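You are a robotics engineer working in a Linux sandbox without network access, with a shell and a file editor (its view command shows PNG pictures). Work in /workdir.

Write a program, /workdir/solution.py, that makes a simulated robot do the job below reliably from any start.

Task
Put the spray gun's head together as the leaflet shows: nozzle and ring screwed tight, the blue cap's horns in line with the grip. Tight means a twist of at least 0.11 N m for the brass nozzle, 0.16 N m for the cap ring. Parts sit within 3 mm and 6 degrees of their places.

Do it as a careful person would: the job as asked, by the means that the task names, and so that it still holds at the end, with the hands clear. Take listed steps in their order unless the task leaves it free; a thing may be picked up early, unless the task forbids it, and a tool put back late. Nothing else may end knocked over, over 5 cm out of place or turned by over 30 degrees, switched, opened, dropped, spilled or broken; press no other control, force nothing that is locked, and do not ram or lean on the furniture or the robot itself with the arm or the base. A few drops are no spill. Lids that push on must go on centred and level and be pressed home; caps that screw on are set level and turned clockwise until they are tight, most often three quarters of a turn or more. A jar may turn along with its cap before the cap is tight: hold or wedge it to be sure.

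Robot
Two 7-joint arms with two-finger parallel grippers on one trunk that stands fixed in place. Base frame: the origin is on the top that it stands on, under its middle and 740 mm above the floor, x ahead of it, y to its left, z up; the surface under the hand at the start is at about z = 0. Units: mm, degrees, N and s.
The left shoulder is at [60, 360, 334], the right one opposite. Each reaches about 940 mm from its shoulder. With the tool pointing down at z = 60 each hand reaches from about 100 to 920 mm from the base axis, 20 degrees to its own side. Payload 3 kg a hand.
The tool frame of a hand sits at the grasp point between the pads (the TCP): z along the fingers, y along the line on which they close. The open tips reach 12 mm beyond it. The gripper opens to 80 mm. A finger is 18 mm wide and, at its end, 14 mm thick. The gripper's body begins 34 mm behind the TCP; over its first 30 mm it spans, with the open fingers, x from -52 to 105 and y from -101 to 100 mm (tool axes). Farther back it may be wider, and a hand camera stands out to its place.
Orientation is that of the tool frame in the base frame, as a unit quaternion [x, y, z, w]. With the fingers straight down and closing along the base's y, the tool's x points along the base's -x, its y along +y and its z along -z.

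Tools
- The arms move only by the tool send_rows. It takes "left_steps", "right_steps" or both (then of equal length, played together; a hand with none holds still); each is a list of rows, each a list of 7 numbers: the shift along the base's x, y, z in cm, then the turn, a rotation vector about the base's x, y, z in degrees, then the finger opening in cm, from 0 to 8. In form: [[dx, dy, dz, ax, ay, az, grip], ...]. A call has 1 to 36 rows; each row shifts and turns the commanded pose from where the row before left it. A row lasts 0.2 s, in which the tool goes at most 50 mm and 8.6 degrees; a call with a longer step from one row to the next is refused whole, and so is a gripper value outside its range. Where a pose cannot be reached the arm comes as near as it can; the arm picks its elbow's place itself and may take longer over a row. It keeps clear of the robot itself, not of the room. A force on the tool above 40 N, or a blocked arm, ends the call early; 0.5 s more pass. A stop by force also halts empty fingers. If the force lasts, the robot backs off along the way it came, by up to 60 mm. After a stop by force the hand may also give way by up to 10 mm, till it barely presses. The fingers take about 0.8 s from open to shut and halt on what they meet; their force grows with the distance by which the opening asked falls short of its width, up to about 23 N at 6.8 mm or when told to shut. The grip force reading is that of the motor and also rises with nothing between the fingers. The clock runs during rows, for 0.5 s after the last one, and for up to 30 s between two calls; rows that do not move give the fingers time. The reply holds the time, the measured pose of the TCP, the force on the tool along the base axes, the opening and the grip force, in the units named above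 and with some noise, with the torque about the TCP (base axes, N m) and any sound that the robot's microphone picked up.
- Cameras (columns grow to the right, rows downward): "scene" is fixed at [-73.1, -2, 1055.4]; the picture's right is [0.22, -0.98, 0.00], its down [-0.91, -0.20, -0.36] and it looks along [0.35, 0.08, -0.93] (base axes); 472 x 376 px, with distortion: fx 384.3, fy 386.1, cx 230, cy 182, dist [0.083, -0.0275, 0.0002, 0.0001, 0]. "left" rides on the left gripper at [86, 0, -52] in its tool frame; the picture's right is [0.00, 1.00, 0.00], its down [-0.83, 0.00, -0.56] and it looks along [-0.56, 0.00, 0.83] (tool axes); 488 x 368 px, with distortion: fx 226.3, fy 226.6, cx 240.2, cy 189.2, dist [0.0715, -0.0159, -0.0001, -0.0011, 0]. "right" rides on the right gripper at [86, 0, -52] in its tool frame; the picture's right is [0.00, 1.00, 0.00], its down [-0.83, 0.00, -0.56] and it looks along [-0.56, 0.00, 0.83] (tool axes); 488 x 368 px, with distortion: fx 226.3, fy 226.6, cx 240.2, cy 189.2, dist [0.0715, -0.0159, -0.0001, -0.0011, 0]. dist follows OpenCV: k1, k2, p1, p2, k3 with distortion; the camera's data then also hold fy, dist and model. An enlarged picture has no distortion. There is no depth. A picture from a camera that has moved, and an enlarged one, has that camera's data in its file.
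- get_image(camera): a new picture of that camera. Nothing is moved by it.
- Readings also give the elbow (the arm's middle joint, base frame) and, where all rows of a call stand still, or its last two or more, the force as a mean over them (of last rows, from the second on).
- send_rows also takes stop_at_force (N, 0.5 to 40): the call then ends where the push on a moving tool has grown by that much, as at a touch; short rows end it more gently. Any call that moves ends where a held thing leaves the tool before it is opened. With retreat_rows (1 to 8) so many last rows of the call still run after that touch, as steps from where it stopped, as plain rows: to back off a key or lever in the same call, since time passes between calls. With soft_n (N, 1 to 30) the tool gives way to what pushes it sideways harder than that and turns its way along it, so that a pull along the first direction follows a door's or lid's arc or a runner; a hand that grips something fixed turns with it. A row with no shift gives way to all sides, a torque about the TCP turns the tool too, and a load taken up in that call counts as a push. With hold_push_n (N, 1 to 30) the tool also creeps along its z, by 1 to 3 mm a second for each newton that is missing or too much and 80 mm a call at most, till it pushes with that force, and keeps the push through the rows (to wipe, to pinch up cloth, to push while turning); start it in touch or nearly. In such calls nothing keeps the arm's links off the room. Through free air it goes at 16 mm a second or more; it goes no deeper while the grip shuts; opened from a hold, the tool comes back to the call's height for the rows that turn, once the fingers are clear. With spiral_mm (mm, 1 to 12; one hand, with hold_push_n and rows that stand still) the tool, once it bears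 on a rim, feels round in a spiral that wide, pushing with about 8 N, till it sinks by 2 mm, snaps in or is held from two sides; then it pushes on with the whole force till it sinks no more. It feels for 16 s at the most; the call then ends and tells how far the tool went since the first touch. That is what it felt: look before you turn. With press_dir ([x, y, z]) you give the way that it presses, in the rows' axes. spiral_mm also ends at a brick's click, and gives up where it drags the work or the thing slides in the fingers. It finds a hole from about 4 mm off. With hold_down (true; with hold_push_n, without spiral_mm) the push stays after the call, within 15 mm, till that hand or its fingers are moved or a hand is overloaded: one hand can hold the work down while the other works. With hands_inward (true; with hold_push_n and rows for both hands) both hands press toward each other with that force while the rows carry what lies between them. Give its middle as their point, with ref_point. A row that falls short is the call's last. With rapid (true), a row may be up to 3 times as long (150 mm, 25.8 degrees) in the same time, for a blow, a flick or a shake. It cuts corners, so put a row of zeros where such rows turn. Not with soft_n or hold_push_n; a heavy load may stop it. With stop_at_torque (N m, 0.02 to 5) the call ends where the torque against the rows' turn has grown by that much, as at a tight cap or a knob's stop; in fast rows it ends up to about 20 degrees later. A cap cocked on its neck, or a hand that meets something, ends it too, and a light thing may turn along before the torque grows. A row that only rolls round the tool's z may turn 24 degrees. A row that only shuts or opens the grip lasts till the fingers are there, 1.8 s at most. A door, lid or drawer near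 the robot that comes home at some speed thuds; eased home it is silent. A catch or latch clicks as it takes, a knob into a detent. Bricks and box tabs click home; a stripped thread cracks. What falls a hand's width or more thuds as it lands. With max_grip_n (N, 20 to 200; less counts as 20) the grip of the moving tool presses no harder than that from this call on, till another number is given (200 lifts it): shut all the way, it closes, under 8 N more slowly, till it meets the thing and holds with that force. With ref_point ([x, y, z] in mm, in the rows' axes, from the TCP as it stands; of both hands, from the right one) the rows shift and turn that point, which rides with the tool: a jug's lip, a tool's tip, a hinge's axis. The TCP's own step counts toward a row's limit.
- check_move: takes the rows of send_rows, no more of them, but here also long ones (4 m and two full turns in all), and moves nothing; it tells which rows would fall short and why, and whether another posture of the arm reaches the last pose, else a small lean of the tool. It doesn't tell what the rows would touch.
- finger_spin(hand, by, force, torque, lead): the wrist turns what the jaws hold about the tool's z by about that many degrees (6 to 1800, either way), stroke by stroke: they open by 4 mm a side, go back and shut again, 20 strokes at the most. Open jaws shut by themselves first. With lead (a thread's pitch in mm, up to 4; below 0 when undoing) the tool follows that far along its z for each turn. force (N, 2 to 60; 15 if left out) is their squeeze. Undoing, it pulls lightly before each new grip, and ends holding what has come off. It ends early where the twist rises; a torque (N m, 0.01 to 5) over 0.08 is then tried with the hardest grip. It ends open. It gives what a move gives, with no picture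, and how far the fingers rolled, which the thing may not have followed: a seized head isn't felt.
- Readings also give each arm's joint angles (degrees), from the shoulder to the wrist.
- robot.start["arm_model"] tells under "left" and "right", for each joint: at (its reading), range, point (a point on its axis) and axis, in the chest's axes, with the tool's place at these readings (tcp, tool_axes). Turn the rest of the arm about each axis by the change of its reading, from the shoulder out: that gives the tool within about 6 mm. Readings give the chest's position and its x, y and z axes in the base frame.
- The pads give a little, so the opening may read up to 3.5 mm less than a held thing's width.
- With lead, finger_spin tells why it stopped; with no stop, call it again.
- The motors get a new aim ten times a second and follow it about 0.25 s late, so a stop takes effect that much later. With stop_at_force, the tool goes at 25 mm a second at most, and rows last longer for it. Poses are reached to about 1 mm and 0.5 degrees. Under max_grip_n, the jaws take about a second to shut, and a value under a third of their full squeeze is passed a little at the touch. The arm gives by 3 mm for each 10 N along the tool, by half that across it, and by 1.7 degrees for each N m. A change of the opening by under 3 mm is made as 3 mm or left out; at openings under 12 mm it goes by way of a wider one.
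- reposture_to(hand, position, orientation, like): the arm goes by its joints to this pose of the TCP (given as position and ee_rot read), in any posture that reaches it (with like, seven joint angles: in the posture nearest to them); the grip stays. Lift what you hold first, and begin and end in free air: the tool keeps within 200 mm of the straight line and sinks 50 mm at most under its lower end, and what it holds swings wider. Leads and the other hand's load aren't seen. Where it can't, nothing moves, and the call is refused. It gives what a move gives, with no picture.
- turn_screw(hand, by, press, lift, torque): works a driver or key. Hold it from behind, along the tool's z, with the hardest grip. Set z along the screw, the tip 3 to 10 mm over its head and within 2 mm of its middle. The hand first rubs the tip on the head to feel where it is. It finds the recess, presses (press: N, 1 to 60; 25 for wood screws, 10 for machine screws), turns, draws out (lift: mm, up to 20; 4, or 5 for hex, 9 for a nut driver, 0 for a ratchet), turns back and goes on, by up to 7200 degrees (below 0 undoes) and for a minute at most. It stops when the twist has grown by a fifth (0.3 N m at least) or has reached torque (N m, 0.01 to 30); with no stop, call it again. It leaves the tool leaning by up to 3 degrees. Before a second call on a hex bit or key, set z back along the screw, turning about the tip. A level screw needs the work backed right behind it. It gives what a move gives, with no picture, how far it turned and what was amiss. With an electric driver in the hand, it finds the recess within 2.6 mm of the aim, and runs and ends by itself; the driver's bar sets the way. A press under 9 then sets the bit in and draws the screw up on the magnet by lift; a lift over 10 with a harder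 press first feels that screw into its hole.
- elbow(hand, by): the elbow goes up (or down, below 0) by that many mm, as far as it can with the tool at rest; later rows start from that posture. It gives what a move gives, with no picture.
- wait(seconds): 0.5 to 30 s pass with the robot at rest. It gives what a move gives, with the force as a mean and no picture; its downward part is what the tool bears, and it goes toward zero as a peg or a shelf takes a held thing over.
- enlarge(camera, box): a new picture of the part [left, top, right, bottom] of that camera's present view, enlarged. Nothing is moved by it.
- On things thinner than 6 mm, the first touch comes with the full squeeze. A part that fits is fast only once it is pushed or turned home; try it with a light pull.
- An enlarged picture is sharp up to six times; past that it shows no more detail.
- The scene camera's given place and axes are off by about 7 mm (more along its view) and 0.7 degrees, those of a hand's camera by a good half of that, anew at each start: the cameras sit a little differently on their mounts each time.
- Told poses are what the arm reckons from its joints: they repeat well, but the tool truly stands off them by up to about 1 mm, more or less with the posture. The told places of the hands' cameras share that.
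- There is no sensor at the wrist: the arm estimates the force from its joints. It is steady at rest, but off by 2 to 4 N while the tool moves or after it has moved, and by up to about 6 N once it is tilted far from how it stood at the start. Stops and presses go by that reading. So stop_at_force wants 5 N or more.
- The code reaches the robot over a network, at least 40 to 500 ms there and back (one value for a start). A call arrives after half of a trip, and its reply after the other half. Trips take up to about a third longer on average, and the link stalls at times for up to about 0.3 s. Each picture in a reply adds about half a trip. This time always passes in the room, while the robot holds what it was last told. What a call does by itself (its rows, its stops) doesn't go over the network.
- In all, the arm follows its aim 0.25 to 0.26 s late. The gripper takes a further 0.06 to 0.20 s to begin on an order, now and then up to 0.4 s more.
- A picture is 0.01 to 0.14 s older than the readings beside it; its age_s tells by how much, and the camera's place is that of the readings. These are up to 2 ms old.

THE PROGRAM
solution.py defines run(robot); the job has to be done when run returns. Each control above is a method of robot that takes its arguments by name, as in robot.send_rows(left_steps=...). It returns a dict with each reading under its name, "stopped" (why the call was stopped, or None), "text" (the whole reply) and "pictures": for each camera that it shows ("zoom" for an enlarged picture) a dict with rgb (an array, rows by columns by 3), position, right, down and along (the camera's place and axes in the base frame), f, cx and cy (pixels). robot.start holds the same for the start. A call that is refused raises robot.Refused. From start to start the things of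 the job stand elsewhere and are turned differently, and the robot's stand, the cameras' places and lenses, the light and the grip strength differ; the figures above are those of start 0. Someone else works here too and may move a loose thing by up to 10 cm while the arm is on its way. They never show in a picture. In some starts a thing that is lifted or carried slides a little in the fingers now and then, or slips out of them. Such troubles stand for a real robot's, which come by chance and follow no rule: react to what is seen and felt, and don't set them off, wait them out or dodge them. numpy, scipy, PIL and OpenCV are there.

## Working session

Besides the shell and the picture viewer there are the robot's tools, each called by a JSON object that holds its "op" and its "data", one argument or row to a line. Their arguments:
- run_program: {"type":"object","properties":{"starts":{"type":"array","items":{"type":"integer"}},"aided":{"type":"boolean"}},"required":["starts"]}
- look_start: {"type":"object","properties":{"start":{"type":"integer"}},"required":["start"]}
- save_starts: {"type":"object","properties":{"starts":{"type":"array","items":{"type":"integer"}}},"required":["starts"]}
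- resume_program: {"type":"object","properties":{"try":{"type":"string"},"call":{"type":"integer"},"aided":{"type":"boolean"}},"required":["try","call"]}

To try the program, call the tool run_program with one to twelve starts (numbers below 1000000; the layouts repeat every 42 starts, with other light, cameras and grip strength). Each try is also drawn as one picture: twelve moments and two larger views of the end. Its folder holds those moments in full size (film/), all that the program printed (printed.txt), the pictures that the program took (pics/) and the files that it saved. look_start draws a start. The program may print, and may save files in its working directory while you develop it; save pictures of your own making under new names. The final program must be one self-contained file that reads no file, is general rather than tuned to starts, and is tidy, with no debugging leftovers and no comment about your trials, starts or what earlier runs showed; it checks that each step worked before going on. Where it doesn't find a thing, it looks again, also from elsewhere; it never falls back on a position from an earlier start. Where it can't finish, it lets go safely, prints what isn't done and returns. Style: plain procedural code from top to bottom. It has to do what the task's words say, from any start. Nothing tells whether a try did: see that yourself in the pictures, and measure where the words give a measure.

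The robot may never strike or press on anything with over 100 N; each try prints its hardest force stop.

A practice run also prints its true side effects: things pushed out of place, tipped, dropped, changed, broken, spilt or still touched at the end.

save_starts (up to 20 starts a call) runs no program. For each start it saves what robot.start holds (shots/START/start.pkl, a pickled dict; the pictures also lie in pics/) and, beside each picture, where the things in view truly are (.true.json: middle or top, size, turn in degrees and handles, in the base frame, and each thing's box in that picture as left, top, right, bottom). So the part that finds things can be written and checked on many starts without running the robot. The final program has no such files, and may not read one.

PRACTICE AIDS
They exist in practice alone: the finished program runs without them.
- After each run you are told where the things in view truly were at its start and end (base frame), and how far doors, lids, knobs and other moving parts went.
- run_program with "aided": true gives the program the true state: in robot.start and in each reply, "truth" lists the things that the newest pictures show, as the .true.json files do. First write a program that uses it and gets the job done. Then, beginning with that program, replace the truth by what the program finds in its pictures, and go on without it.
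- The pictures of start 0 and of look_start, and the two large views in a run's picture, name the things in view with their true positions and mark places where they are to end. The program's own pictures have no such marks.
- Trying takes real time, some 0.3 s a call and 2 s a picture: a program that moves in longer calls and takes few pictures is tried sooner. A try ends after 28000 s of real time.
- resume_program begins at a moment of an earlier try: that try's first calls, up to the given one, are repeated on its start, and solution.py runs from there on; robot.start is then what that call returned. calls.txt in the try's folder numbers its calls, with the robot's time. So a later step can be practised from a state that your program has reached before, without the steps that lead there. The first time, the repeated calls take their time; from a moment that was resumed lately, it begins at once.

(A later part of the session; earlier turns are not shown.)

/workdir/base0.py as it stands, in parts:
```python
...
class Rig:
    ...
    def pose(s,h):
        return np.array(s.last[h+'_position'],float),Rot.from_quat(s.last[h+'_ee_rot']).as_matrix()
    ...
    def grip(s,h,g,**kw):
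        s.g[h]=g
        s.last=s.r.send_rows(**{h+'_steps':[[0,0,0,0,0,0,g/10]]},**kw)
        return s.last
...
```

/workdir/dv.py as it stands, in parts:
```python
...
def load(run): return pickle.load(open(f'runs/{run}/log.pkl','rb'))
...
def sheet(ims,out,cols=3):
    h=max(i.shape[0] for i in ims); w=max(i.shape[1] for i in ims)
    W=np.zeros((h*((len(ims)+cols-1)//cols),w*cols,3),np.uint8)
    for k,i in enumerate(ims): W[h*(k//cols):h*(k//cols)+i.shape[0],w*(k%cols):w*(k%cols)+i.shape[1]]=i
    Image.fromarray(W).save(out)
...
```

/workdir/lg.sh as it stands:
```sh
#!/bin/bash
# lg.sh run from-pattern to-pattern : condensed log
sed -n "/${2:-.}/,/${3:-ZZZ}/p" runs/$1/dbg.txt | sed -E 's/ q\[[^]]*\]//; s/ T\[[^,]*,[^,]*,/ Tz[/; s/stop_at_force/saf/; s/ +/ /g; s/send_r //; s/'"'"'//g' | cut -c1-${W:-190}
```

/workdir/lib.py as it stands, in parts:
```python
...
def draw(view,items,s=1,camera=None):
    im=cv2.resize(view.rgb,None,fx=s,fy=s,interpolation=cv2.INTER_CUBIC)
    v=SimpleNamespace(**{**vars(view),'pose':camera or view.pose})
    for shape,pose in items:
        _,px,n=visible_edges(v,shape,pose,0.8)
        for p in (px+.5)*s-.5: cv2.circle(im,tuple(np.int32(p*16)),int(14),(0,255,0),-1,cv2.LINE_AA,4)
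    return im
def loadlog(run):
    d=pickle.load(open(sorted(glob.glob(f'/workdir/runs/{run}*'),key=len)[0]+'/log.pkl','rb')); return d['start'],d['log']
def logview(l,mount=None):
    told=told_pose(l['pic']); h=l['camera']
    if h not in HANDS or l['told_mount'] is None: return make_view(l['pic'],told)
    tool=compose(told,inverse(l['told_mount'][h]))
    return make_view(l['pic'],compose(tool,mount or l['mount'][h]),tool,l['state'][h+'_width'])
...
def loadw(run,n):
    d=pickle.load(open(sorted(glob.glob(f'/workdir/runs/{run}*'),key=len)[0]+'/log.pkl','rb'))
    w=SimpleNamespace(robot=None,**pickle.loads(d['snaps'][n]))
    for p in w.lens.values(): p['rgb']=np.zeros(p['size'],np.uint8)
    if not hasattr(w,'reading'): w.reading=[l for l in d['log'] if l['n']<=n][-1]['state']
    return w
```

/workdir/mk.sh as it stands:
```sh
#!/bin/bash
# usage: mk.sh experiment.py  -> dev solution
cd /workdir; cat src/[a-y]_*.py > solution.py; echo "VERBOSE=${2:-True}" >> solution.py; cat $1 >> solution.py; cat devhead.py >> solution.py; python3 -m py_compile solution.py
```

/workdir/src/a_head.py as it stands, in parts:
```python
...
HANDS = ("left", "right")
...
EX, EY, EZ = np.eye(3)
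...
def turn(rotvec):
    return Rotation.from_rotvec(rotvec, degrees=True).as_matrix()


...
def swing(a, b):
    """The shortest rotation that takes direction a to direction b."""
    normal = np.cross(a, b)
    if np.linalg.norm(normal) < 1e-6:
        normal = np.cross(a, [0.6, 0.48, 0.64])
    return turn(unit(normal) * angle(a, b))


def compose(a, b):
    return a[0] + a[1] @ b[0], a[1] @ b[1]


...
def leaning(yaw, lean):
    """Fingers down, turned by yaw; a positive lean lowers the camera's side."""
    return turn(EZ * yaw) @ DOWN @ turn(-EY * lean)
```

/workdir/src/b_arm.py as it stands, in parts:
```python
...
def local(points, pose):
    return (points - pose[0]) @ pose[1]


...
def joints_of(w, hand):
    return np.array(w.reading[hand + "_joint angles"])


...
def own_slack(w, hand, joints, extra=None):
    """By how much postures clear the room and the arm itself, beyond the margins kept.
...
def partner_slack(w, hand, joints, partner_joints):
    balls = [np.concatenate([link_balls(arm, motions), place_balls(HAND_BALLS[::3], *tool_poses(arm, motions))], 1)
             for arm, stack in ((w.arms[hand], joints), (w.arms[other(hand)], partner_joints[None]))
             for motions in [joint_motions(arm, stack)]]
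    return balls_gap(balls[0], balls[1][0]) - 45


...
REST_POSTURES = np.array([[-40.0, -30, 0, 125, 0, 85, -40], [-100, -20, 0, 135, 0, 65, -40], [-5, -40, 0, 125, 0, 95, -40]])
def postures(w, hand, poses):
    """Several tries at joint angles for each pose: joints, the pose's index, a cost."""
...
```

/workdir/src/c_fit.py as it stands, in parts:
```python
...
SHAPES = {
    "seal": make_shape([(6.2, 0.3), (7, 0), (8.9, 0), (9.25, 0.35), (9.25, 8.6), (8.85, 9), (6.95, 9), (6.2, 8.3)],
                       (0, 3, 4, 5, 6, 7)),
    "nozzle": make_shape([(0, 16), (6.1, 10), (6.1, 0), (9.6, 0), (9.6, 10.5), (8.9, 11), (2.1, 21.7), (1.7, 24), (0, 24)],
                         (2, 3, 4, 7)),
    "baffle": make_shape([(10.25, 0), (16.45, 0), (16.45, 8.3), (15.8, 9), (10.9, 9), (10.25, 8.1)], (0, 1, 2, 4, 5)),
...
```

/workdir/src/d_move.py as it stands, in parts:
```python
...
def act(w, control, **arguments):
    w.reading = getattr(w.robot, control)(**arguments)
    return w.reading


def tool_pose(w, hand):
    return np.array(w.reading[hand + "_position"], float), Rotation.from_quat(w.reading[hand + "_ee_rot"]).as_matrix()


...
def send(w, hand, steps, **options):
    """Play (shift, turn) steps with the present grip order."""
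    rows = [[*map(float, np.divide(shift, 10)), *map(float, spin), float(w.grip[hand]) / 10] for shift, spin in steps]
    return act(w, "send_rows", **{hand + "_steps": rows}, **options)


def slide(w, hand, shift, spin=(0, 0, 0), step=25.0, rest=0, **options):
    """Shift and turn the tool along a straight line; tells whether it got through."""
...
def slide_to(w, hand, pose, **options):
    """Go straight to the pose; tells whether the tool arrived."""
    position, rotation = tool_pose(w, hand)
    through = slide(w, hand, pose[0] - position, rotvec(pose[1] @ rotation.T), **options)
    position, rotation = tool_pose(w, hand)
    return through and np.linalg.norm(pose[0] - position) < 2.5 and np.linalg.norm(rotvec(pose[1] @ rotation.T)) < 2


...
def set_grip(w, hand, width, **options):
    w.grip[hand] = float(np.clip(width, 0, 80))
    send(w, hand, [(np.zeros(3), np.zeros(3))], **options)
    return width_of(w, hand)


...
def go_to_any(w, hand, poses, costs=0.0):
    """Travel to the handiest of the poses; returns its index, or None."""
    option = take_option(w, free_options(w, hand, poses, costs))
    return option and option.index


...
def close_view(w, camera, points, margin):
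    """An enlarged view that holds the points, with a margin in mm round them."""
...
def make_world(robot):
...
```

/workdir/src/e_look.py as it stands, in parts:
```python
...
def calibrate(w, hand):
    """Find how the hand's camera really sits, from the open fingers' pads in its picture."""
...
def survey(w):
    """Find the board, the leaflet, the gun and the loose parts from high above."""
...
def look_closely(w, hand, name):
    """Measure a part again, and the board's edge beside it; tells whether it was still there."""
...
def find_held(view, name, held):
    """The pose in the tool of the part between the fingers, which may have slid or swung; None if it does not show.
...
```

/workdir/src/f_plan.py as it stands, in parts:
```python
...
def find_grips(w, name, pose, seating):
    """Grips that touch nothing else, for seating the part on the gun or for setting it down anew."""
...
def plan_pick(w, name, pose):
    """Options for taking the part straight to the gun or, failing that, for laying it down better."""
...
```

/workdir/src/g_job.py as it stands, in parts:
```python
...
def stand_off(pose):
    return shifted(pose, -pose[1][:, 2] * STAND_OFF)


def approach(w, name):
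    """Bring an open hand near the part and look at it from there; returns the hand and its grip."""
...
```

```bash
cd /workdir && W=215 ./lg.sh 023_start1 "GRIP seal" "on gun seal" | sed -E 's/\| .*\| .*\|/|/' | tail -n +6; W=400 ./lg.sh 023_start1 | grep -E "spiral" | sed -E 's/.*sides; //' | cut -c1-20,150-400; W=400 ./lg.sh 023_start0 | grep -E "spiral" | sed -E 's/.*sides; //' | cut -c1-20,150-400 | head -2
```

```text
 held seal [ 0. 0. 13.] | [-0. 0.1 14.6] ax[-0. 0.1] y120 0.80
 [42] 68.9 repost r p[309.2, -4.7, 285.4] F[-2.3, 1.7, -0.8] Tz[ 0.22] w17.8/25.0 dq1 
 [43] 70.2 repost r p[309.3, -4.7, 235.0] F[-2.8, 0.6, 0.7] Tz[ 0.41] w17.8/24.9 dq2 
 held seal [-0. 0.1 14.6] | [-0. 0.1 14.7] ax[-0. 0.1] y120 0.69
 head [310.4 -5.2 148.6] [ 1. -0.5 -0.3] [60.9]
 [45] 72.8 r p[310.3, -5.0, 195.0] F[-1.3, -0.7, 0.4] Tz[ 0.27] w17.8/24.7 
 held seal [-0. 0.1 14.7] | [-0. 0.1 14.6] ax[-0. 0.1] y120 0.73
 head [310. -5.2 148.3] [-0.4 -0. -0.3] [69.8]
 [47] 74.8 r p[310.2, -4.9, 193.7] F[-1.2, 0.4, -1.3] Tz[ 0.33] w17.8/24.7 
 [48] 76.1 r {saf: 7} p[309.7, -6.0, 181.7] F[-0.1, 0.8, 1.0] Tz[ 0.24] w17.8/24.6 
 [49] 77.2 r {saf: 7} p[310.7, -5.0, 181.3] F[0.8, -1.1, 0.0] Tz[ 0.11] w17.8/24.9 
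 [50] 78.3 r {saf: 7} p[309.8, -5.2, 181.4] F[0.5, 0.3, -0.1] Tz[ 0.31] w17.8/25.0 
 [51] 79.7 r {saf: 7} p[310.6, -4.7, 179.6] F[-0.8, 2.1, -1.8] Tz[ 0.19] w17.6/25.3 stopped in row 3 (right hand): the force on the tool changed by as much as was asked; the commanded pose now lies on the rows line,
SHORT seal 16.633147051765082
 [52] 87.9 r {hold_push_n: 6, spiral_mm: 3} p[308.2, -5.6, 172.7] F[0.0, -1.6, 0.3] Tz[ 0.37] w17.4/24.7 stopped in row 4 (right hand): it sank and bears again, or is held from two sides; the commanded pose is now t
SHORT seal 9.733160596105689
 [53] 89.4 r p[309.7, -6.0, 194.5] F[-0.5, -2.0, -0.5] Tz[ 0.17] w17.4/24.9 
 held seal [-0. 0.1 14.6] | [ 0. 0.1 12.7] ax[-0. 0.] y120 0.34
 head [310.3 -5. 148.4] [0.2 0.2 0.1] [70.4]
 [55] 91.5 r p[305.8, -6.4, 194.2] F[-0.5, 0.7, 1.1] Tz[ 0.15] w17.4/25.3 
 held seal [-1.7 -0. 16. ] | [ 0. 0.1 12.9] ax[-0. -0.] y120 0.34
 head [310.3 -5. 148.4] [0.1 0. 0. ] [73.2]
 [57] 93.5 r p[306.8, -5.8, 194.2] F[-0.3, 1.3, -1.1] Tz[ 0.12] w17.4/25.0 
 [58] 94.8 r {saf: 7} p[306.5, -6.9, 182.6] F[-0.9, 0.5, 0.6] Tz[ 0.31] w17.4/25.0 
 [59] 95.9 r {saf: 7} p[306.3, -7.3, 181.6] F[-1.4, 0.1, 1.8] Tz[ 0.37] w17.4/24.8 
 [60] 97.0 r {saf: 7} p[306.2, -6.0, 181.6] F[-0.8, 0.6, 2.1] Tz[ 0.15] w17.4/25.6 
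 [61] 98.0 r {saf: 7} p[306.6, -6.7, 183.0] F[-0.1, 1.2, -0.6] Tz[ 0.1] w17.4/24.8 
 [62] 99.5 r {saf: 7} p[306.3, -6.7, 177.3] F[-2.9, -1.0, -0.8] Tz[ 0.2] w17.4/24.6 stopped in row 3 (right hand): the force on the tool changed by as much as was asked; the commanded pose now lies on the rows line,
SHORT seal 13.84469386663375
 [63] 104.0 r {hold_push_n: 6, spiral_mm: 3} p[306.2, -6.7, 164.0] F[-2.1, -0.6, 0.8] Tz[ 0.14] w17.4/24.8 stopped in row 4 (right hand): it sank and bears again, or is held from two sides; the commanded pose is now
SHORT seal 0.5629920753063363
SNAP 63 104.0
 [64] 105.3 r p[306.2, -6.6, 164.0] F[-1.3, -0.2, 0.1] Tz[ 0.15] w27.5/0.0 
 [65] 106.7 r p[306.1, -7.2, 197.6] F[-2.6, -1.0, 0.0] Tz[ -0.01] w27.5/0.0 
 head [310.6 -5. 148.4] [ 0.2 -0. -0. ] [68.7]
 on gun seal [-0.2 -0.2 0.7] [-0.4 -1.8 -0. ] 0.7
the commanded pose i
the commanded pose i
the commanded pose i
the commanded pose i
the commanded pose i
the commanded pose i
```

```bash
cd /workdir && cat > e10.py <<'E'
def job(robot):
    w=make_world(robot); robot.w=w; robot.verbose=False
    go_to_any(w,'right',[(np.array([310.,-5,400]),leaning(-120,0))])
    h='right'; p0=tool_pose(w,h)[0]; cmd=np.zeros(3); R0=tool_pose(w,h)[1]
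    def mv(tag,ds,rest=0,**o):
        out=[]
        for d in ds:
            send(w,h,[(np.array(d,float),np.zeros(3))]+[(np.zeros(3),np.zeros(3))]*rest,**o); cmd[:]+=d
            e=tool_pose(w,h)[0]-p0-cmd; out.append('%.1f,%.1f,%.1f'%tuple(e))
        print(tag,' '.join(out))
    Z=(0,0,0)
    mv('zero',[Z]*4)
    mv('down12',[(0,0,-12)]*3)
    mv('zero',[Z]*4)
    mv('down4',[(0,0,-4)]*6)
    mv('down4 saf',[(0,0,-4)]*6,stop_at_force=7)
    mv('down2 rest',[(0,0,-2)]*6,rest=2)
    mv('x+.3',[(.3,0,0)]*6); mv('x-.3',[(-.3,0,0)]*6)
    mv('y+.3',[(0,.3,0)]*6); mv('y-.3',[(0,-.3,0)]*6)
    mv('down x+',[(.4,0,-3)]*4); mv('down x-',[(-.4,0,-3)]*4); mv('down y+',[(0,.4,-3)]*4); mv('down y-',[(0,-.4,-3)]*4)
    mv('up',[(0,0,10)]*3); mv('down',[(0,0,-10)]*3)
    mv('soft',[(0,0,-4)]*4,soft_n=3)
    for k in range(4): act(w,'wait',seconds=1); print((tool_pose(w,h)[0]-p0-cmd),end=' ')
E
./mk.sh e10.py True
```

```text
(no output)
```

{"op": "run_program", "data": {
  "starts": [1],
  "aided": true
}}

```text
start 1: the program ran to its end; ended at 108 s after 90 calls; force stops 0; side effects: none; picture: runs/024_start1/film.png
truly, at the start (base frame, mm): nozzle seal middle [162.0, 167.0, 5.0], turned -140.0 degrees; air baffle middle [227.0, 272.0, 14.0], turned -13.0 degrees; air cap middle [360.0, -210.0, 27.0], turned 84.0 degrees; brass nozzle middle [204.0, -85.0, 10.0], turned 95.0 degrees; cap ring middle [394.0, -293.0, 16.0], turned -145.0 degrees; spray gun leaflet middle [588.0, -115.0, 133.0], turned -91.0 degrees; spray gun middle [310.0, 13.0, 93.0], turned -90.0 degrees
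truly, at the end (base frame, mm): nozzle seal middle [162.0, 167.0, 5.0], turned -140.0 degrees; air baffle middle [227.0, 272.0, 14.0], turned -13.0 degrees; air cap middle [360.0, -210.0, 27.0], turned 84.0 degrees; brass nozzle middle [204.0, -85.0, 10.0], turned 95.0 degrees; cap ring middle [394.0, -293.0, 16.0], turned -145.0 degrees; spray gun middle [310.0, 13.0, 93.0], turned -90.0 degrees; spray gun work board middle [330.0, 0.0, 5.0], turned -90.0 degrees; spray gun leaflet middle [588.0, -115.0, 133.0], turned -91.0 degrees
  [1] 1.7 wait r {'seconds': 1} p[552.8, -246.1, 433.2] F[0.0, 0.1, 0.0] T[-0.01, 0.0, -0.01] w80.1/0.1 q[7, -10, 6, 115, 1, 75, 12]  
zero 0.1,0.0,0.0 0.1,0.0,0.0 0.1,0.0,0.0 0.1,0.0,0.0
down12 0.2,0.1,0.4 0.4,0.5,-0.1 0.2,0.4,0.1
zero 0.2,0.4,0.5 0.2,0.4,0.5 0.2,0.4,0.5 0.2,0.4,0.5
down4 0.3,0.7,0.3 0.3,0.8,0.9 0.2,0.7,0.0 0.2,0.8,0.6 0.3,0.7,0.7 0.2,0.8,0.9
down4 saf 0.4,0.8,0.1 0.3,0.6,0.2 0.3,0.9,-0.2 0.3,0.8,0.4 0.6,0.0,-0.1 0.4,0.4,0.0
down2 rest 0.5,0.2,0.2 0.5,0.3,0.4 0.3,0.3,0.4 0.2,0.2,0.1 0.5,0.4,0.3 0.5,0.3,0.1
x+.3 0.2,0.3,0.2 -0.1,0.3,0.2 0.4,0.8,0.1 0.1,0.9,0.2 -0.2,0.9,0.2 0.7,0.9,0.2
x-.3 -0.2,0.5,0.2 0.1,0.4,0.1 0.4,0.4,0.1 0.7,0.5,0.1 0.2,0.3,0.1 0.5,0.3,0.1
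y+.3 0.5,-0.1,0.1 0.3,0.8,0.0 0.3,0.5,0.1 0.3,0.2,0.0 0.3,-0.1,0.0 -0.1,0.5,0.1
y-.3 0.0,0.8,0.1 0.2,0.0,0.1 0.2,0.3,0.1 0.2,0.6,0.1 0.2,0.9,0.1 0.4,0.1,-0.2
down x+ 0.3,0.3,0.4 0.3,0.7,0.5 -0.0,0.5,0.3 0.2,0.7,0.4
down x- 0.8,0.6,0.2 0.3,0.4,0.7 0.1,0.3,0.0 0.4,0.1,0.0
down y+ 0.1,0.6,0.8 0.5,-0.2,0.5 0.1,0.5,0.5 0.1,0.1,0.4
down y- -0.1,0.3,0.6 0.2,0.4,0.4 0.5,0.1,0.1 0.3,0.9,0.4
up 0.2,-0.3,0.2 0.4,0.6,0.5 0.4,0.3,0.9
down 0.3,0.5,0.7 0.4,0.5,0.3 0.5,0.5,0.5
soft 0.6,0.5,0.2 0.5,0.6,0.6 0.1,0.5,0.4 0.4,0.5,0.1
[0.3 0.5 0.2] [0.3 0.5 0.2] [0.3 0.5 0.2] [0.3 0.5 0.2] calls 90 pics 2 real 54 cpu 1
```

```bash
cd /workdir && for s in 0 1; do W=235 ./lg.sh 023_start$s "GRIP baffle" "on gun baffle" | sed -E 's/ F\[.*//' | tail -n +6 | grep -v repost; done; W=600 ./lg.sh 023_start1 | grep spiral | head -1
```

```text
 held baffle [ 0. 0. 14.] | [ 0.2 0.1 14.5] ax[ 0.5 -0.6] y-120 0.80 | [ 0.3 0.1 14.4] ax[ 0.4 -0.6] y-120 0.81 | [-0. 0. 14.6] ax[ 0.2 -0.2] y-120 0.79
 held baffle [-0. 0. 14.6] | [ 0.3 0. 14.5] ax[ 0.4 -0.4] y-120 0.69 | [ 0.2 0. 14.5] ax[ 0.4 -0.4] y-120 0.69 | [-0. 0.1 14.7] ax[ 0.2 -0.1] y-120 0.67
 head [260.4 94.4 148.7] [ 0.4 -2.3 0.1] [52.3]
 [107] 223.6 r p[259.7, 95.9, 201.0]
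 held baffle [-0. 0.1 14.7] | [ 0.2 0.1 14.4] ax[ 0.4 -0.4] y-120 0.73 | [ 0.2 0.1 14.5] ax[ 0.4 -0.4] y-120 0.73 | [-0. 0.1 14.6] ax[ 0.2 -0.1] y-120 0.71
 head [260.4 95. 148.6] [ 0. 0.6 -0.1] [62.2]
 [109] 225.1 r p[261.0, 94.7, 200.6]
 [110] 226.3 r {saf: 7} p[260.1, 94.6, 185.9]
 [111] 227.2 r {saf: 7} p[260.0, 94.8, 184.7]
 [112] 228.0 r {saf: 7} p[261.0, 95.1, 185.7]
 [113] 228.9 r {saf: 7} p[261.0, 95.0, 185.6]
 [114] 230.1 r {saf: 7} p[259.8, 95.2, 182.2]
SHORT baffle 19.001599395305792
 [115] 236.9 r {hold_push_n: 6, spiral_mm: 3} p[262.1, 96.2, 162.3]
SHORT baffle -0.8984734319432558
SNAP 115 236.9
 [116] 238.0 r p[262.1, 96.3, 162.2]
 [117] 239.3 r p[261.5, 96.3, 204.5]
 head [262.3 95.5 148.9] [1.9 0.5 0.3] [61.7]
 on gun baffle [-0.4 0. -0.7] [ 0.5 -0.5 -0. ] 0.81
 held baffle [ 0. 0. 14.] | [-0.6 0. 14.4] ax[ 1.3 -0.2] y135 0.84 | [-0.5 0. 14.3] ax[ 1.2 -0.2] y135 0.84 | [-0. 0.1 14.1] ax[ 0.2 -0.1] y135 0.81
 held baffle [-0. 0.1 14.1] | [-0.8 0. 14.6] ax[1.5 0.3] y135 0.70 | [-0.7 0. 14.5] ax[1.4 0.3] y135 0.70 | [-0. 0. 14.1] ax[0.1 0.2] y135 0.65
 head [309.3 -6.4 148.7] [1. 0.3 0.2] [71.4]
 [168] 398.6 r p[309.0, -6.1, 200.1]
 held baffle [-0.7 0. 14.5] | [-1.2 -0. 14.9] ax[1.8 0.1] y135 0.72 | [-0.8 -0. 14.6] ax[1.6 0.1] y135 0.72 | [-0. 0. 14.1] ax[0.1 0.2] y135 0.65
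 head [309.6 -6.6 148.4] [ 0.3 -0.3 -0.2] [74.4]
 [170] 400.7 r p[309.7, -5.7, 200.3]
 [171] 402.1 r {saf: 7} p[310.3, -7.6, 185.7]
 [172] 403.2 r {saf: 7} p[309.9, -6.2, 186.2]
 [173] 404.4 r {saf: 7} p[310.0, -6.7, 184.9]
 [174] 405.7 r {saf: 7} p[310.3, -6.3, 182.4]
SHORT baffle 19.321087336520222
 [175] 409.9 r {hold_push_n: 6, spiral_mm: 3} p[309.5, -5.4, 173.3]
SHORT baffle 10.222839871737673
 [176] 411.5 r p[310.0, -7.0, 199.9]
 held baffle [-0.8 -0. 14.6] | [-1.4 0. 14.2] ax[10.7 0. ] y135 0.79 | [-1.3 0. 14.1] ax[10.5 0. ] y135 0.79 | [-0. 0.2 15.9] ax[0. 0.] y135 0.36
 head [309.7 -6.4 148.3] [ 0.1 0.2 -0.1] [75.8]
 [178] 413.7 r p[308.3, -6.2, 200.1]
 [179] 415.2 r {saf: 7} p[308.3, -6.4, 184.9]
 [180] 417.7 r {saf: 7} p[308.0, -5.8, 162.2]
SHORT baffle -0.2722672844313177
SNAP 180 417.7
 [181] 419.2 r p[308.0, -5.9, 162.1]
 [182] 420.6 r p[308.5, -6.4, 203.7]
 head [309.6 -6.5 148.4] [-0.1 -0.1 0.1] [73.2]
 on gun baffle [ 0.5 -0.5 0.7] [-0.2 0.3 -0. ] 0.81
 [52] 87.9 r {hold_push_n: 6, spiral_mm: 3} p[308.2, -5.6, 172.7] F[0.0, -1.6, 0.3] Tz[ 0.37] w17.4/24.7 stopped in row 4 (right hand): it sank and bears again, or is held from two sides; the commanded pose is now the measured one [the right tool went since the first touch: [-1.7, -0.7, -4.2], stopped in row 4 (right hand): it sank and bears again, or is held from two sides; the commanded pose is now the measured one]
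```

```bash
cd /workdir && for s in 3 7; do W=200 ./lg.sh 023_start$s | grep -v '^ File\|^Trace\|^ \^' | tail -16 | head -11; done; cat > t5.py <<'E'
from lib import *
import sys
for run,n,name in (('023_start3',17,'seal'),):
    d=pickle.load(open(f'runs/{run}/log.pkl','rb')); n=max(d['snaps']); w=loadw(run,n); print(n,w.fitters,joints_of(w,'left'),joints_of(w,'right'))
    t=time.time(); o=plan_pick(w,name,w.parts[name]); print(time.time()-t,len(o))
    for x in o[:4]: print(x.hand,x.joints,x.rest,round(x.cost,1),round(x.grip.cost,1),x.grip.held[0],x.grip.pose[1][:,2])
E
python3 t5.py
```

```text
 recognise baffle [342.3 245.5 11.7] 1 [81. 75. 98.]
 recognise cap [153.7 -29.9 20.4] 23 [ 71. 89. 100.]
 recognise ring [ 294.2 -245.3 17.1] 14 [84. 95. 87.]
{left: [np.float64(5.8859600386523585)], right: [np.float64(1.043120835982849)]}
SNAP 18 10.7
 try: job(spy)
 ~~~^^^^^
 fit_part(w,name); robot.snap(w)
 ~~~~~~~~^^^^^^^^
 hand, seating = take_up(w, name)
 ~~~~~~~^^^^^^^^^
 recognise nozzle [231.1 -98.8 22.1] 74 [ 45. 75. 100.]
 recognise baffle [289. 298.1 2.6] 1 [ 75. 70. 100.]
 recognise cap [ 302.4 -318.2 12.5] 96 [ 60. 83. 100.]
 recognise ring [ 306.9 -296.3 19.1] 26 [16. 38. 97.]
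 recognise ring [77.5 -7.6 22.6] 93 [ 5. 24. 95.]
 try: job(spy)
 ~~~^^^^^
 fit_part(w,name); robot.snap(w)
 ~~~~~~~~^^^^^^^^
 hand, seating = take_up(w, name)
 ~~~~~~~^^^^^^^^^
18 ['left', 'right'] [-40.3 -30.    0.2 125.    0.1  85.  -40.3] [ 39.3  -5.    3.  106.9  21.5 101.9  42.3]
5.63004994392395 0
```

```bash
cd /workdir && cat > t5.py <<'E'
from lib import *
w=loadw('023_start3',18); name='seal'; print(w.parts[name][0],w.arms['left'].foot)
for seating in (True,False):
    G=find_grips(w,name,w.parts[name],seating); print(seating,len(G))
    for h in HANDS:
        q,own,c=postures(w,h,[g.pose for g in G[:160]]); 
        if not len(q): print(h,'no ik'); continue
        s=own_slack(w,h,q); p=np.max([partner_slack(w,h,q,r) for r in REST_POSTURES],0); m=np.minimum(s,p); k=np.argsort(-m)[:3]
        print(h,len(q),[(round(s[i]),round(p[i]),q[i].round().tolist(),G[own[i]].pose[1][:,2].round(1).tolist()) for i in k])
st,log=loadlog('023_start7'); w=loadw('023_start7',18) if 0 else None
ims=[]
for l in log:
    if l['by']=='spot_parts' and len(ims)<3: ims.append(cv2.resize(logview(l).rgb,None,fx=1.3,fy=1.3))
sheet(ims,'pics/s1.png',3)
E
python3 t5.py
```

```text
[153.99 203.51   2.26] [ 60. 360.   0.]
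True 0Traceback (most recent call last):
  File "/workdir/t5.py", line 6, in <module>
    q,own,c=postures(w,h,[g.pose for g in G[:160]]);
            ~~~~~~~~^^^^^^^^^^^^^^^^^^^^^^^^^^^^^^^
  File "/workdir/src/b_arm.py", line 251, in postures
    joints, reached = solve_joints(arm, positions[owners], rotations[owners], seeds)
                                        ~~~~~~~~~^^^^^^^^
IndexError: arrays used as indices must be of integer (or boolean) type
```

View /workdir/pics/s1.png

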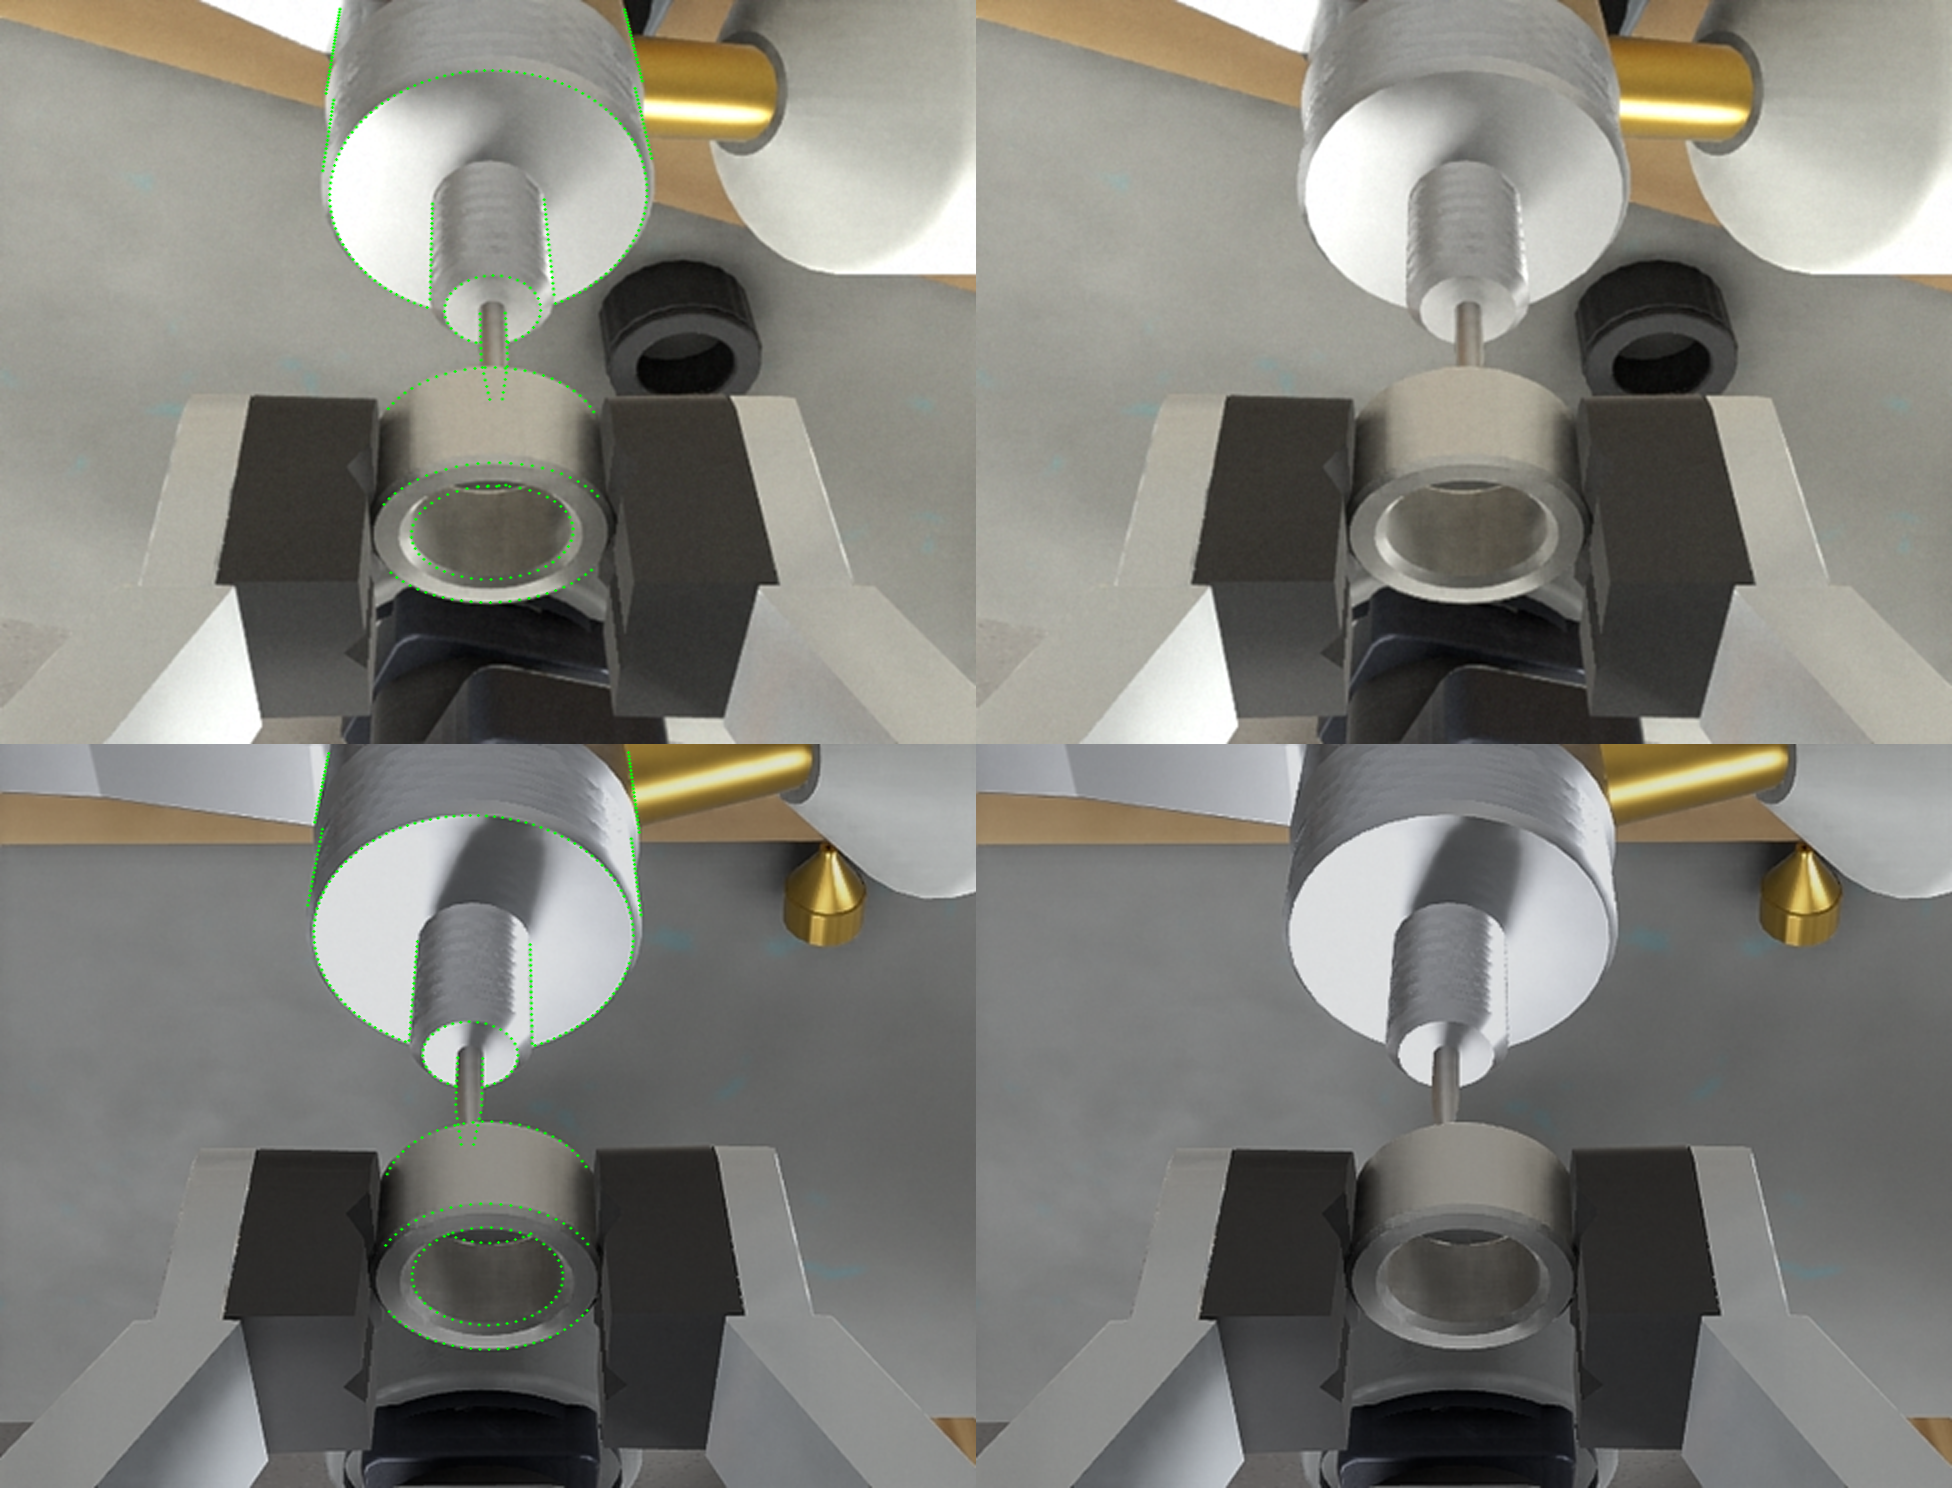

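```bash
cd /workdir && cat > e10.py <<'E'
def job(robot):
    w=make_world(robot); robot.w=w; robot.verbose=False
    for h in HANDS: calibrate(w,h)
    survey(w); w.fitters=list(HANDS)
    for name in ('seal','baffle'):
        hand,grip=approach(w,name); R=grip.pose[1]; z=(9 if name=='baffle' else 0)+12.
        for dx in (0,2,-4,6.5):
            P=w.parts[name][0]; pose=(np.r_[(P-R[:,0]*dx)[:2],z],R)
            slide_to(w,hand,stand_off(pose)); slide_to(w,hand,pose,step=8,stop_at_force=12); 
            print(name,'dx',dx,'actual',local(P,tool_pose(w,hand)),w.reading[hand+'_contact_force'],'width',set_grip(w,hand,0))
            slide(w,hand,EZ*30,rest=1)
            held=(np.array([dx,0,12.]),grip.held[1]); v=close_view(w,hand,compose(tool_pose(w,hand),held)[0],30); find_held(v,name,held)
            slide(w,hand,-EZ*30,step=8,rest=1); set_grip(w,hand,grip.opening); slide(w,hand,EZ*50,rest=1); look_closely(w,hand,name)
E
./mk.sh e10.py True
```

```text
(no output)
```

{"op": "run_program", "data": {
  "starts": [1],
  "aided": true
}}

```text
start 1: the program ran to its end; ended at 94 s after 62 calls; force stops 0; side effects: none; picture: runs/025_start1/film.png
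truly, at the start (base frame, mm): nozzle seal middle [162.0, 167.0, 5.0], turned -140.0 degrees; air baffle middle [227.0, 272.0, 14.0], turned -13.0 degrees; air cap middle [360.0, -210.0, 27.0], turned 84.0 degrees; brass nozzle middle [204.0, -85.0, 10.0], turned 95.0 degrees; cap ring middle [394.0, -293.0, 16.0], turned -145.0 degrees; spray gun leaflet middle [588.0, -115.0, 133.0], turned -91.0 degrees; spray gun middle [310.0, 13.0, 93.0], turned -90.0 degrees
truly, at the end (base frame, mm): nozzle seal middle [160.0, 168.0, 5.0], turned -141.0 degrees; air baffle middle [227.0, 272.0, 14.0], turned -13.0 degrees; air cap middle [360.0, -210.0, 27.0], turned 84.0 degrees; brass nozzle middle [204.0, -85.0, 10.0], turned 95.0 degrees; cap ring middle [394.0, -293.0, 16.0], turned -145.0 degrees; spray gun middle [310.0, 13.0, 93.0], turned -90.0 degrees; spray gun work board middle [330.0, 0.0, 5.0], turned -90.0 degrees
  [1] 1.7 wait r {'seconds': 1} p[552.8, -246.1, 433.2] F[0.0, 0.1, 0.0] T[-0.01, 0.0, -0.01] w80.1/0.1 q[7, -10, 6, 115, 1, 75, 12]  
   recognise seal [161.6 166.8   7.1] 2 [62. 47. 98.]
   recognise nozzle [202.8 -85.    9.2] 86 [66. 87. 99.]
   recognise baffle [226.  273.1  12.1] 1 [ 82.  73. 100.]
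   recognise cap [ 359.2 -209.4   26.6] 0 [ 78.  85. 100.]
   recognise ring [ 393.3 -292.7   14.5] 16 [84. 99. 95.]
   recognise seal [160.7 165.4   6.4] 1 [ 85.  39. 100.]
   board [ 0.8 -0. ] [1.]
seal dx 0 actual [ 0.   0.  10.4] [-1.5, 1.4, 1.2] width 17.6
   held seal [ 0.  0. 12.] | [-0.7  0.  11.7] ax[0.5 0.1] y-120 0.72 | [-0.6  0.  11.7] ax[0.4 0.1] y-120 0.72 | [-0.   0.  11.3] ax[0. 0.] y-120 0.71
   recognise seal [160.4 165.5   6.1] 1 [ 85.  38. 100.]
   board [0. 0.] [0.]
seal dx 2 actual [ 2.1  0.2 10.8] [-1.8, -0.5, 1.8] width 17.6
   held seal [ 2.  0. 12.] | [ 0.5  0.  12.5] ax[0.6 0.1] y-120 0.73 | [ 1.4  0.1 12. ] ax[0.  0.1] y-120 0.72 | [-0.   0.  12.9] ax[0.1 0. ] y-120 0.72
   recognise seal [159.7 165.5   6.1] 1 [ 87.  39. 100.]
   board [0. 0.] [0.]
seal dx -4 actual [-4.1 -0.2 10.4] [-0.9, 1.3, 1.5] width 17.6
   held seal [-4.  0. 12.] | [-5.7 -0.  12.1] ax[1.1 0.2] y-120 0.74 | [-4.9  0.  11.6] ax[0.7 0.2] y-120 0.72 | [ 0.  -0.2  8.5] ax[-0.1 -0.1] y-120 0.52
   recognise seal [158.8 165.7   6.2] 1 [ 86.  36. 100.]
   board [0. 0.] [0.]
seal dx 6.5 actual [ 6.5 -0.  10.8] [-2.0, 1.6, 2.2] width 17.6
   held seal [ 6.5  0.  12. ] | [ 4.5  0.1 12.8] ax[ 0.9 -0. ] y-120 0.77 | [ 5.7  0.1 12. ] ax[0. 0.] y-120 0.77 | [ 0.  -0.1 17.2] ax[-0. -0.] y-120 0.53
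   recognise seal [158.8 166.4   6.2] 1 [ 84.  41. 100.]
   board [0. 0.] [0.]
Traceback (most recent call last):
  File "solution.py", line 1673, in run
    try: job(spy)
         ~~~^^^^^
  File "solution.py", line 1616, in job
    hand,grip=approach(w,name); R=grip.pose[1]; z=(9 if name=='baffle' else 0)+12.
              ~~~~~~~~^^^^^^^^
  File "solution.py", line 1448, in approach
    option = take_option(w, plan_pick(w, name, w.parts[name]))
  File "solution.py", line 785, in take_option
    park(w, other(option.hand), option.rest)
    ~~~~^^^^^^^^^^^^^^^^^^^^^^^^^^^^^^^^^^^^
  File "solution.py", line 752, in park
    raise Trouble(f"the {hand} arm finds no way out of the work")
<run_path>.Trouble: the left arm finds no way out of the work
<run_path>.Trouble: the left arm finds no way out of the work
calls 62 pics 23 real 94 cpu 15
```

```bash
cd /workdir && cat > v11.py <<'E'
from lib import *
st,log=loadlog('023_start7')
L=[l for l in log if l['by']=='spot_parts']; l=L[1]; v=logview(l)
w=loadw('023_start7',min(pickle.load(open('runs/023_start7/log.pkl','rb'))['snaps']))
p=w.parts['nozzle']; print(p[1][:,2],v.pose[0])
T=(np.array([231,-99,18.6])-12*turn(EZ*4)@EY*S,swing(EZ,turn(EZ*4)@EY*S)) if (S:=1) else 0
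sheet([draw(v,[(SHAPES['nozzle'],p)],1.5),draw(v,[],1.5)],'pics/s1.png',2)
E
python3 v11.py
```

```text
[ 0.08 -1.   -0.01] [289.11  -1.07 539.62]
```

View /workdir/pics/s1.png

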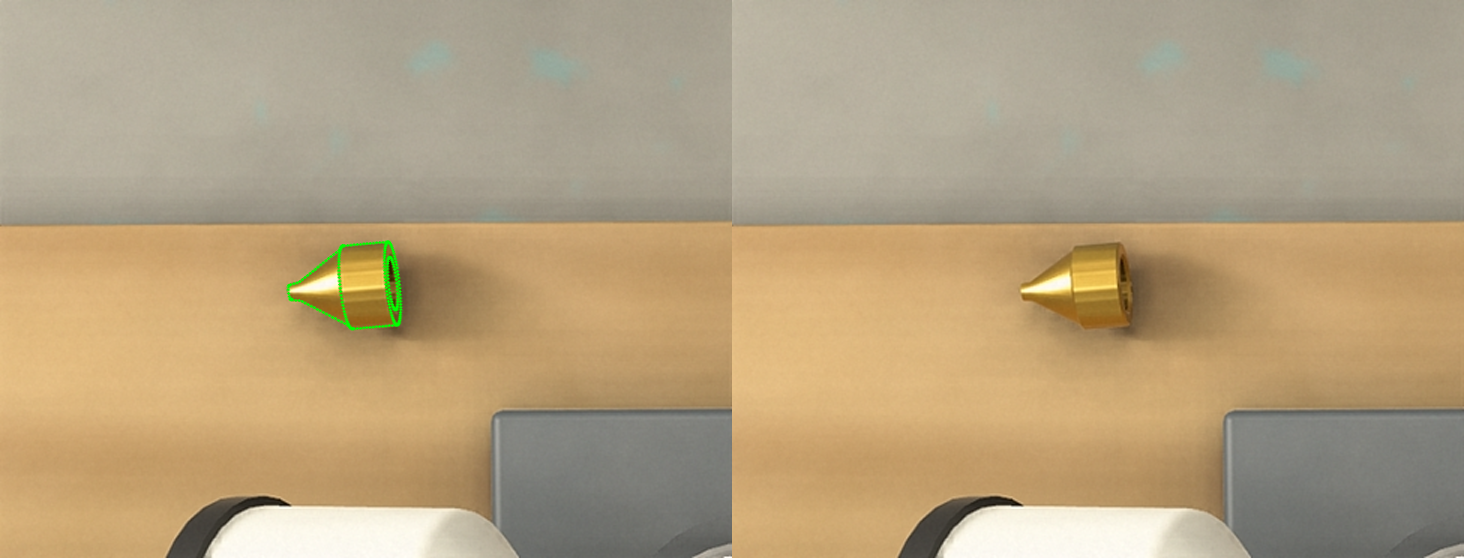

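```bash
cd /workdir && W=130 ./lg.sh 023_start7 | grep -E "recognise|SNAP|GRIP|REFUS|SHORT" | head -30; cat > v11.py <<'E'
from lib import *
st,log=loadlog('023_start7')
ims=[]
for l in log:
    if l['by'] in('look_closely',) and 'seal' in l['seated']: ims.append(cv2.resize(logview(l).rgb,None,fx=1,fy=1)); print(l['n'],l['camera'],logview(l).tool[0])
sheet(ims[:3],'pics/s1.png',3)
E
python3 v11.py
```

```text
 recognise seal [251.7 215.7 16.2] 2 [66. 62. 99.]
 recognise nozzle [231.3 -99.5 18. ] 90 [ 60. 81. 100.]
 recognise baffle [288.8 297.9 3.5] 1 [ 77. 69. 100.]
 recognise cap [ 302.8 -317.6 13.3] 96 [ 68. 81. 100.]
 recognise ring [455.2 76.1 16.8] 15 [82. 98. 96.]
SNAP 17 6.5
 recognise seal [253.9 203.2 18.4] 86 [12. 0. 0.]
 recognise seal [339.3 235.4 17.5] 2 [62. 56. 99.]
 recognise nozzle [231.4 -99.6 17.9] 91 [81. 80. 99.]
 recognise baffle [288.8 297.7 3.6] 1 [75. 66. 99.]
 recognise ring [456. 76.2 15.5] 16 [82. 89. 91.]
 recognise seal [338.7 235.3 15.3] 1 [ 84. 61. 100.]
GRIP seal right True [338.7 235.3 23.8] [ 0. 0. -1.] [-0.5 0.9 -0. ] [ 0. 0. 13.] 0.6
SHORT seal 14.287100692665536
SHORT seal 0.28632324847860696
SNAP 43 43.4
SNAP 46 45.5
SNAP 46 45.5
 recognise nozzle [230.4 -99.1 18.4] 91 [ 65. 7. 100.]
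 recognise nozzle [231. -99.8 17.4] 91 [ 57. 79. 100.]
 recognise baffle [288.8 297.7 2.9] 1 [ 75. 70. 100.]
 recognise cap [ 302.3 -318.4 12.3] 96 [ 62. 82. 100.]
 recognise ring [ 307.1 -296.8 19. ] 26 [16. 38. 97.]
 recognise ring [62.8 -2.3 10.6] 0 [ 6. 30. 97.]
 recognise nozzle [230.3 -99.3 18.5] 91 [ 66. 7. 100.]
 recognise nozzle [231. -98.7 21.9] 77 [ 42. 75. 100.]
 recognise nozzle [369.5 96.6 18.6] 90 [17. 62. 58.]
 recognise nozzle [371.2 65.3 21.4] 75 [54. 56. 35.]
 recognise baffle [289. 298.1 2.7] 1 [ 76. 69. 100.]
 recognise cap [ 302.5 -318.2 12.4] 96 [ 61. 83. 100.]
54 left [ 218.65 -101.04   73.1 ]
67 left [ 218.28 -101.96   74.14]
86 left [ 216.11 -100.9    73.28]
```

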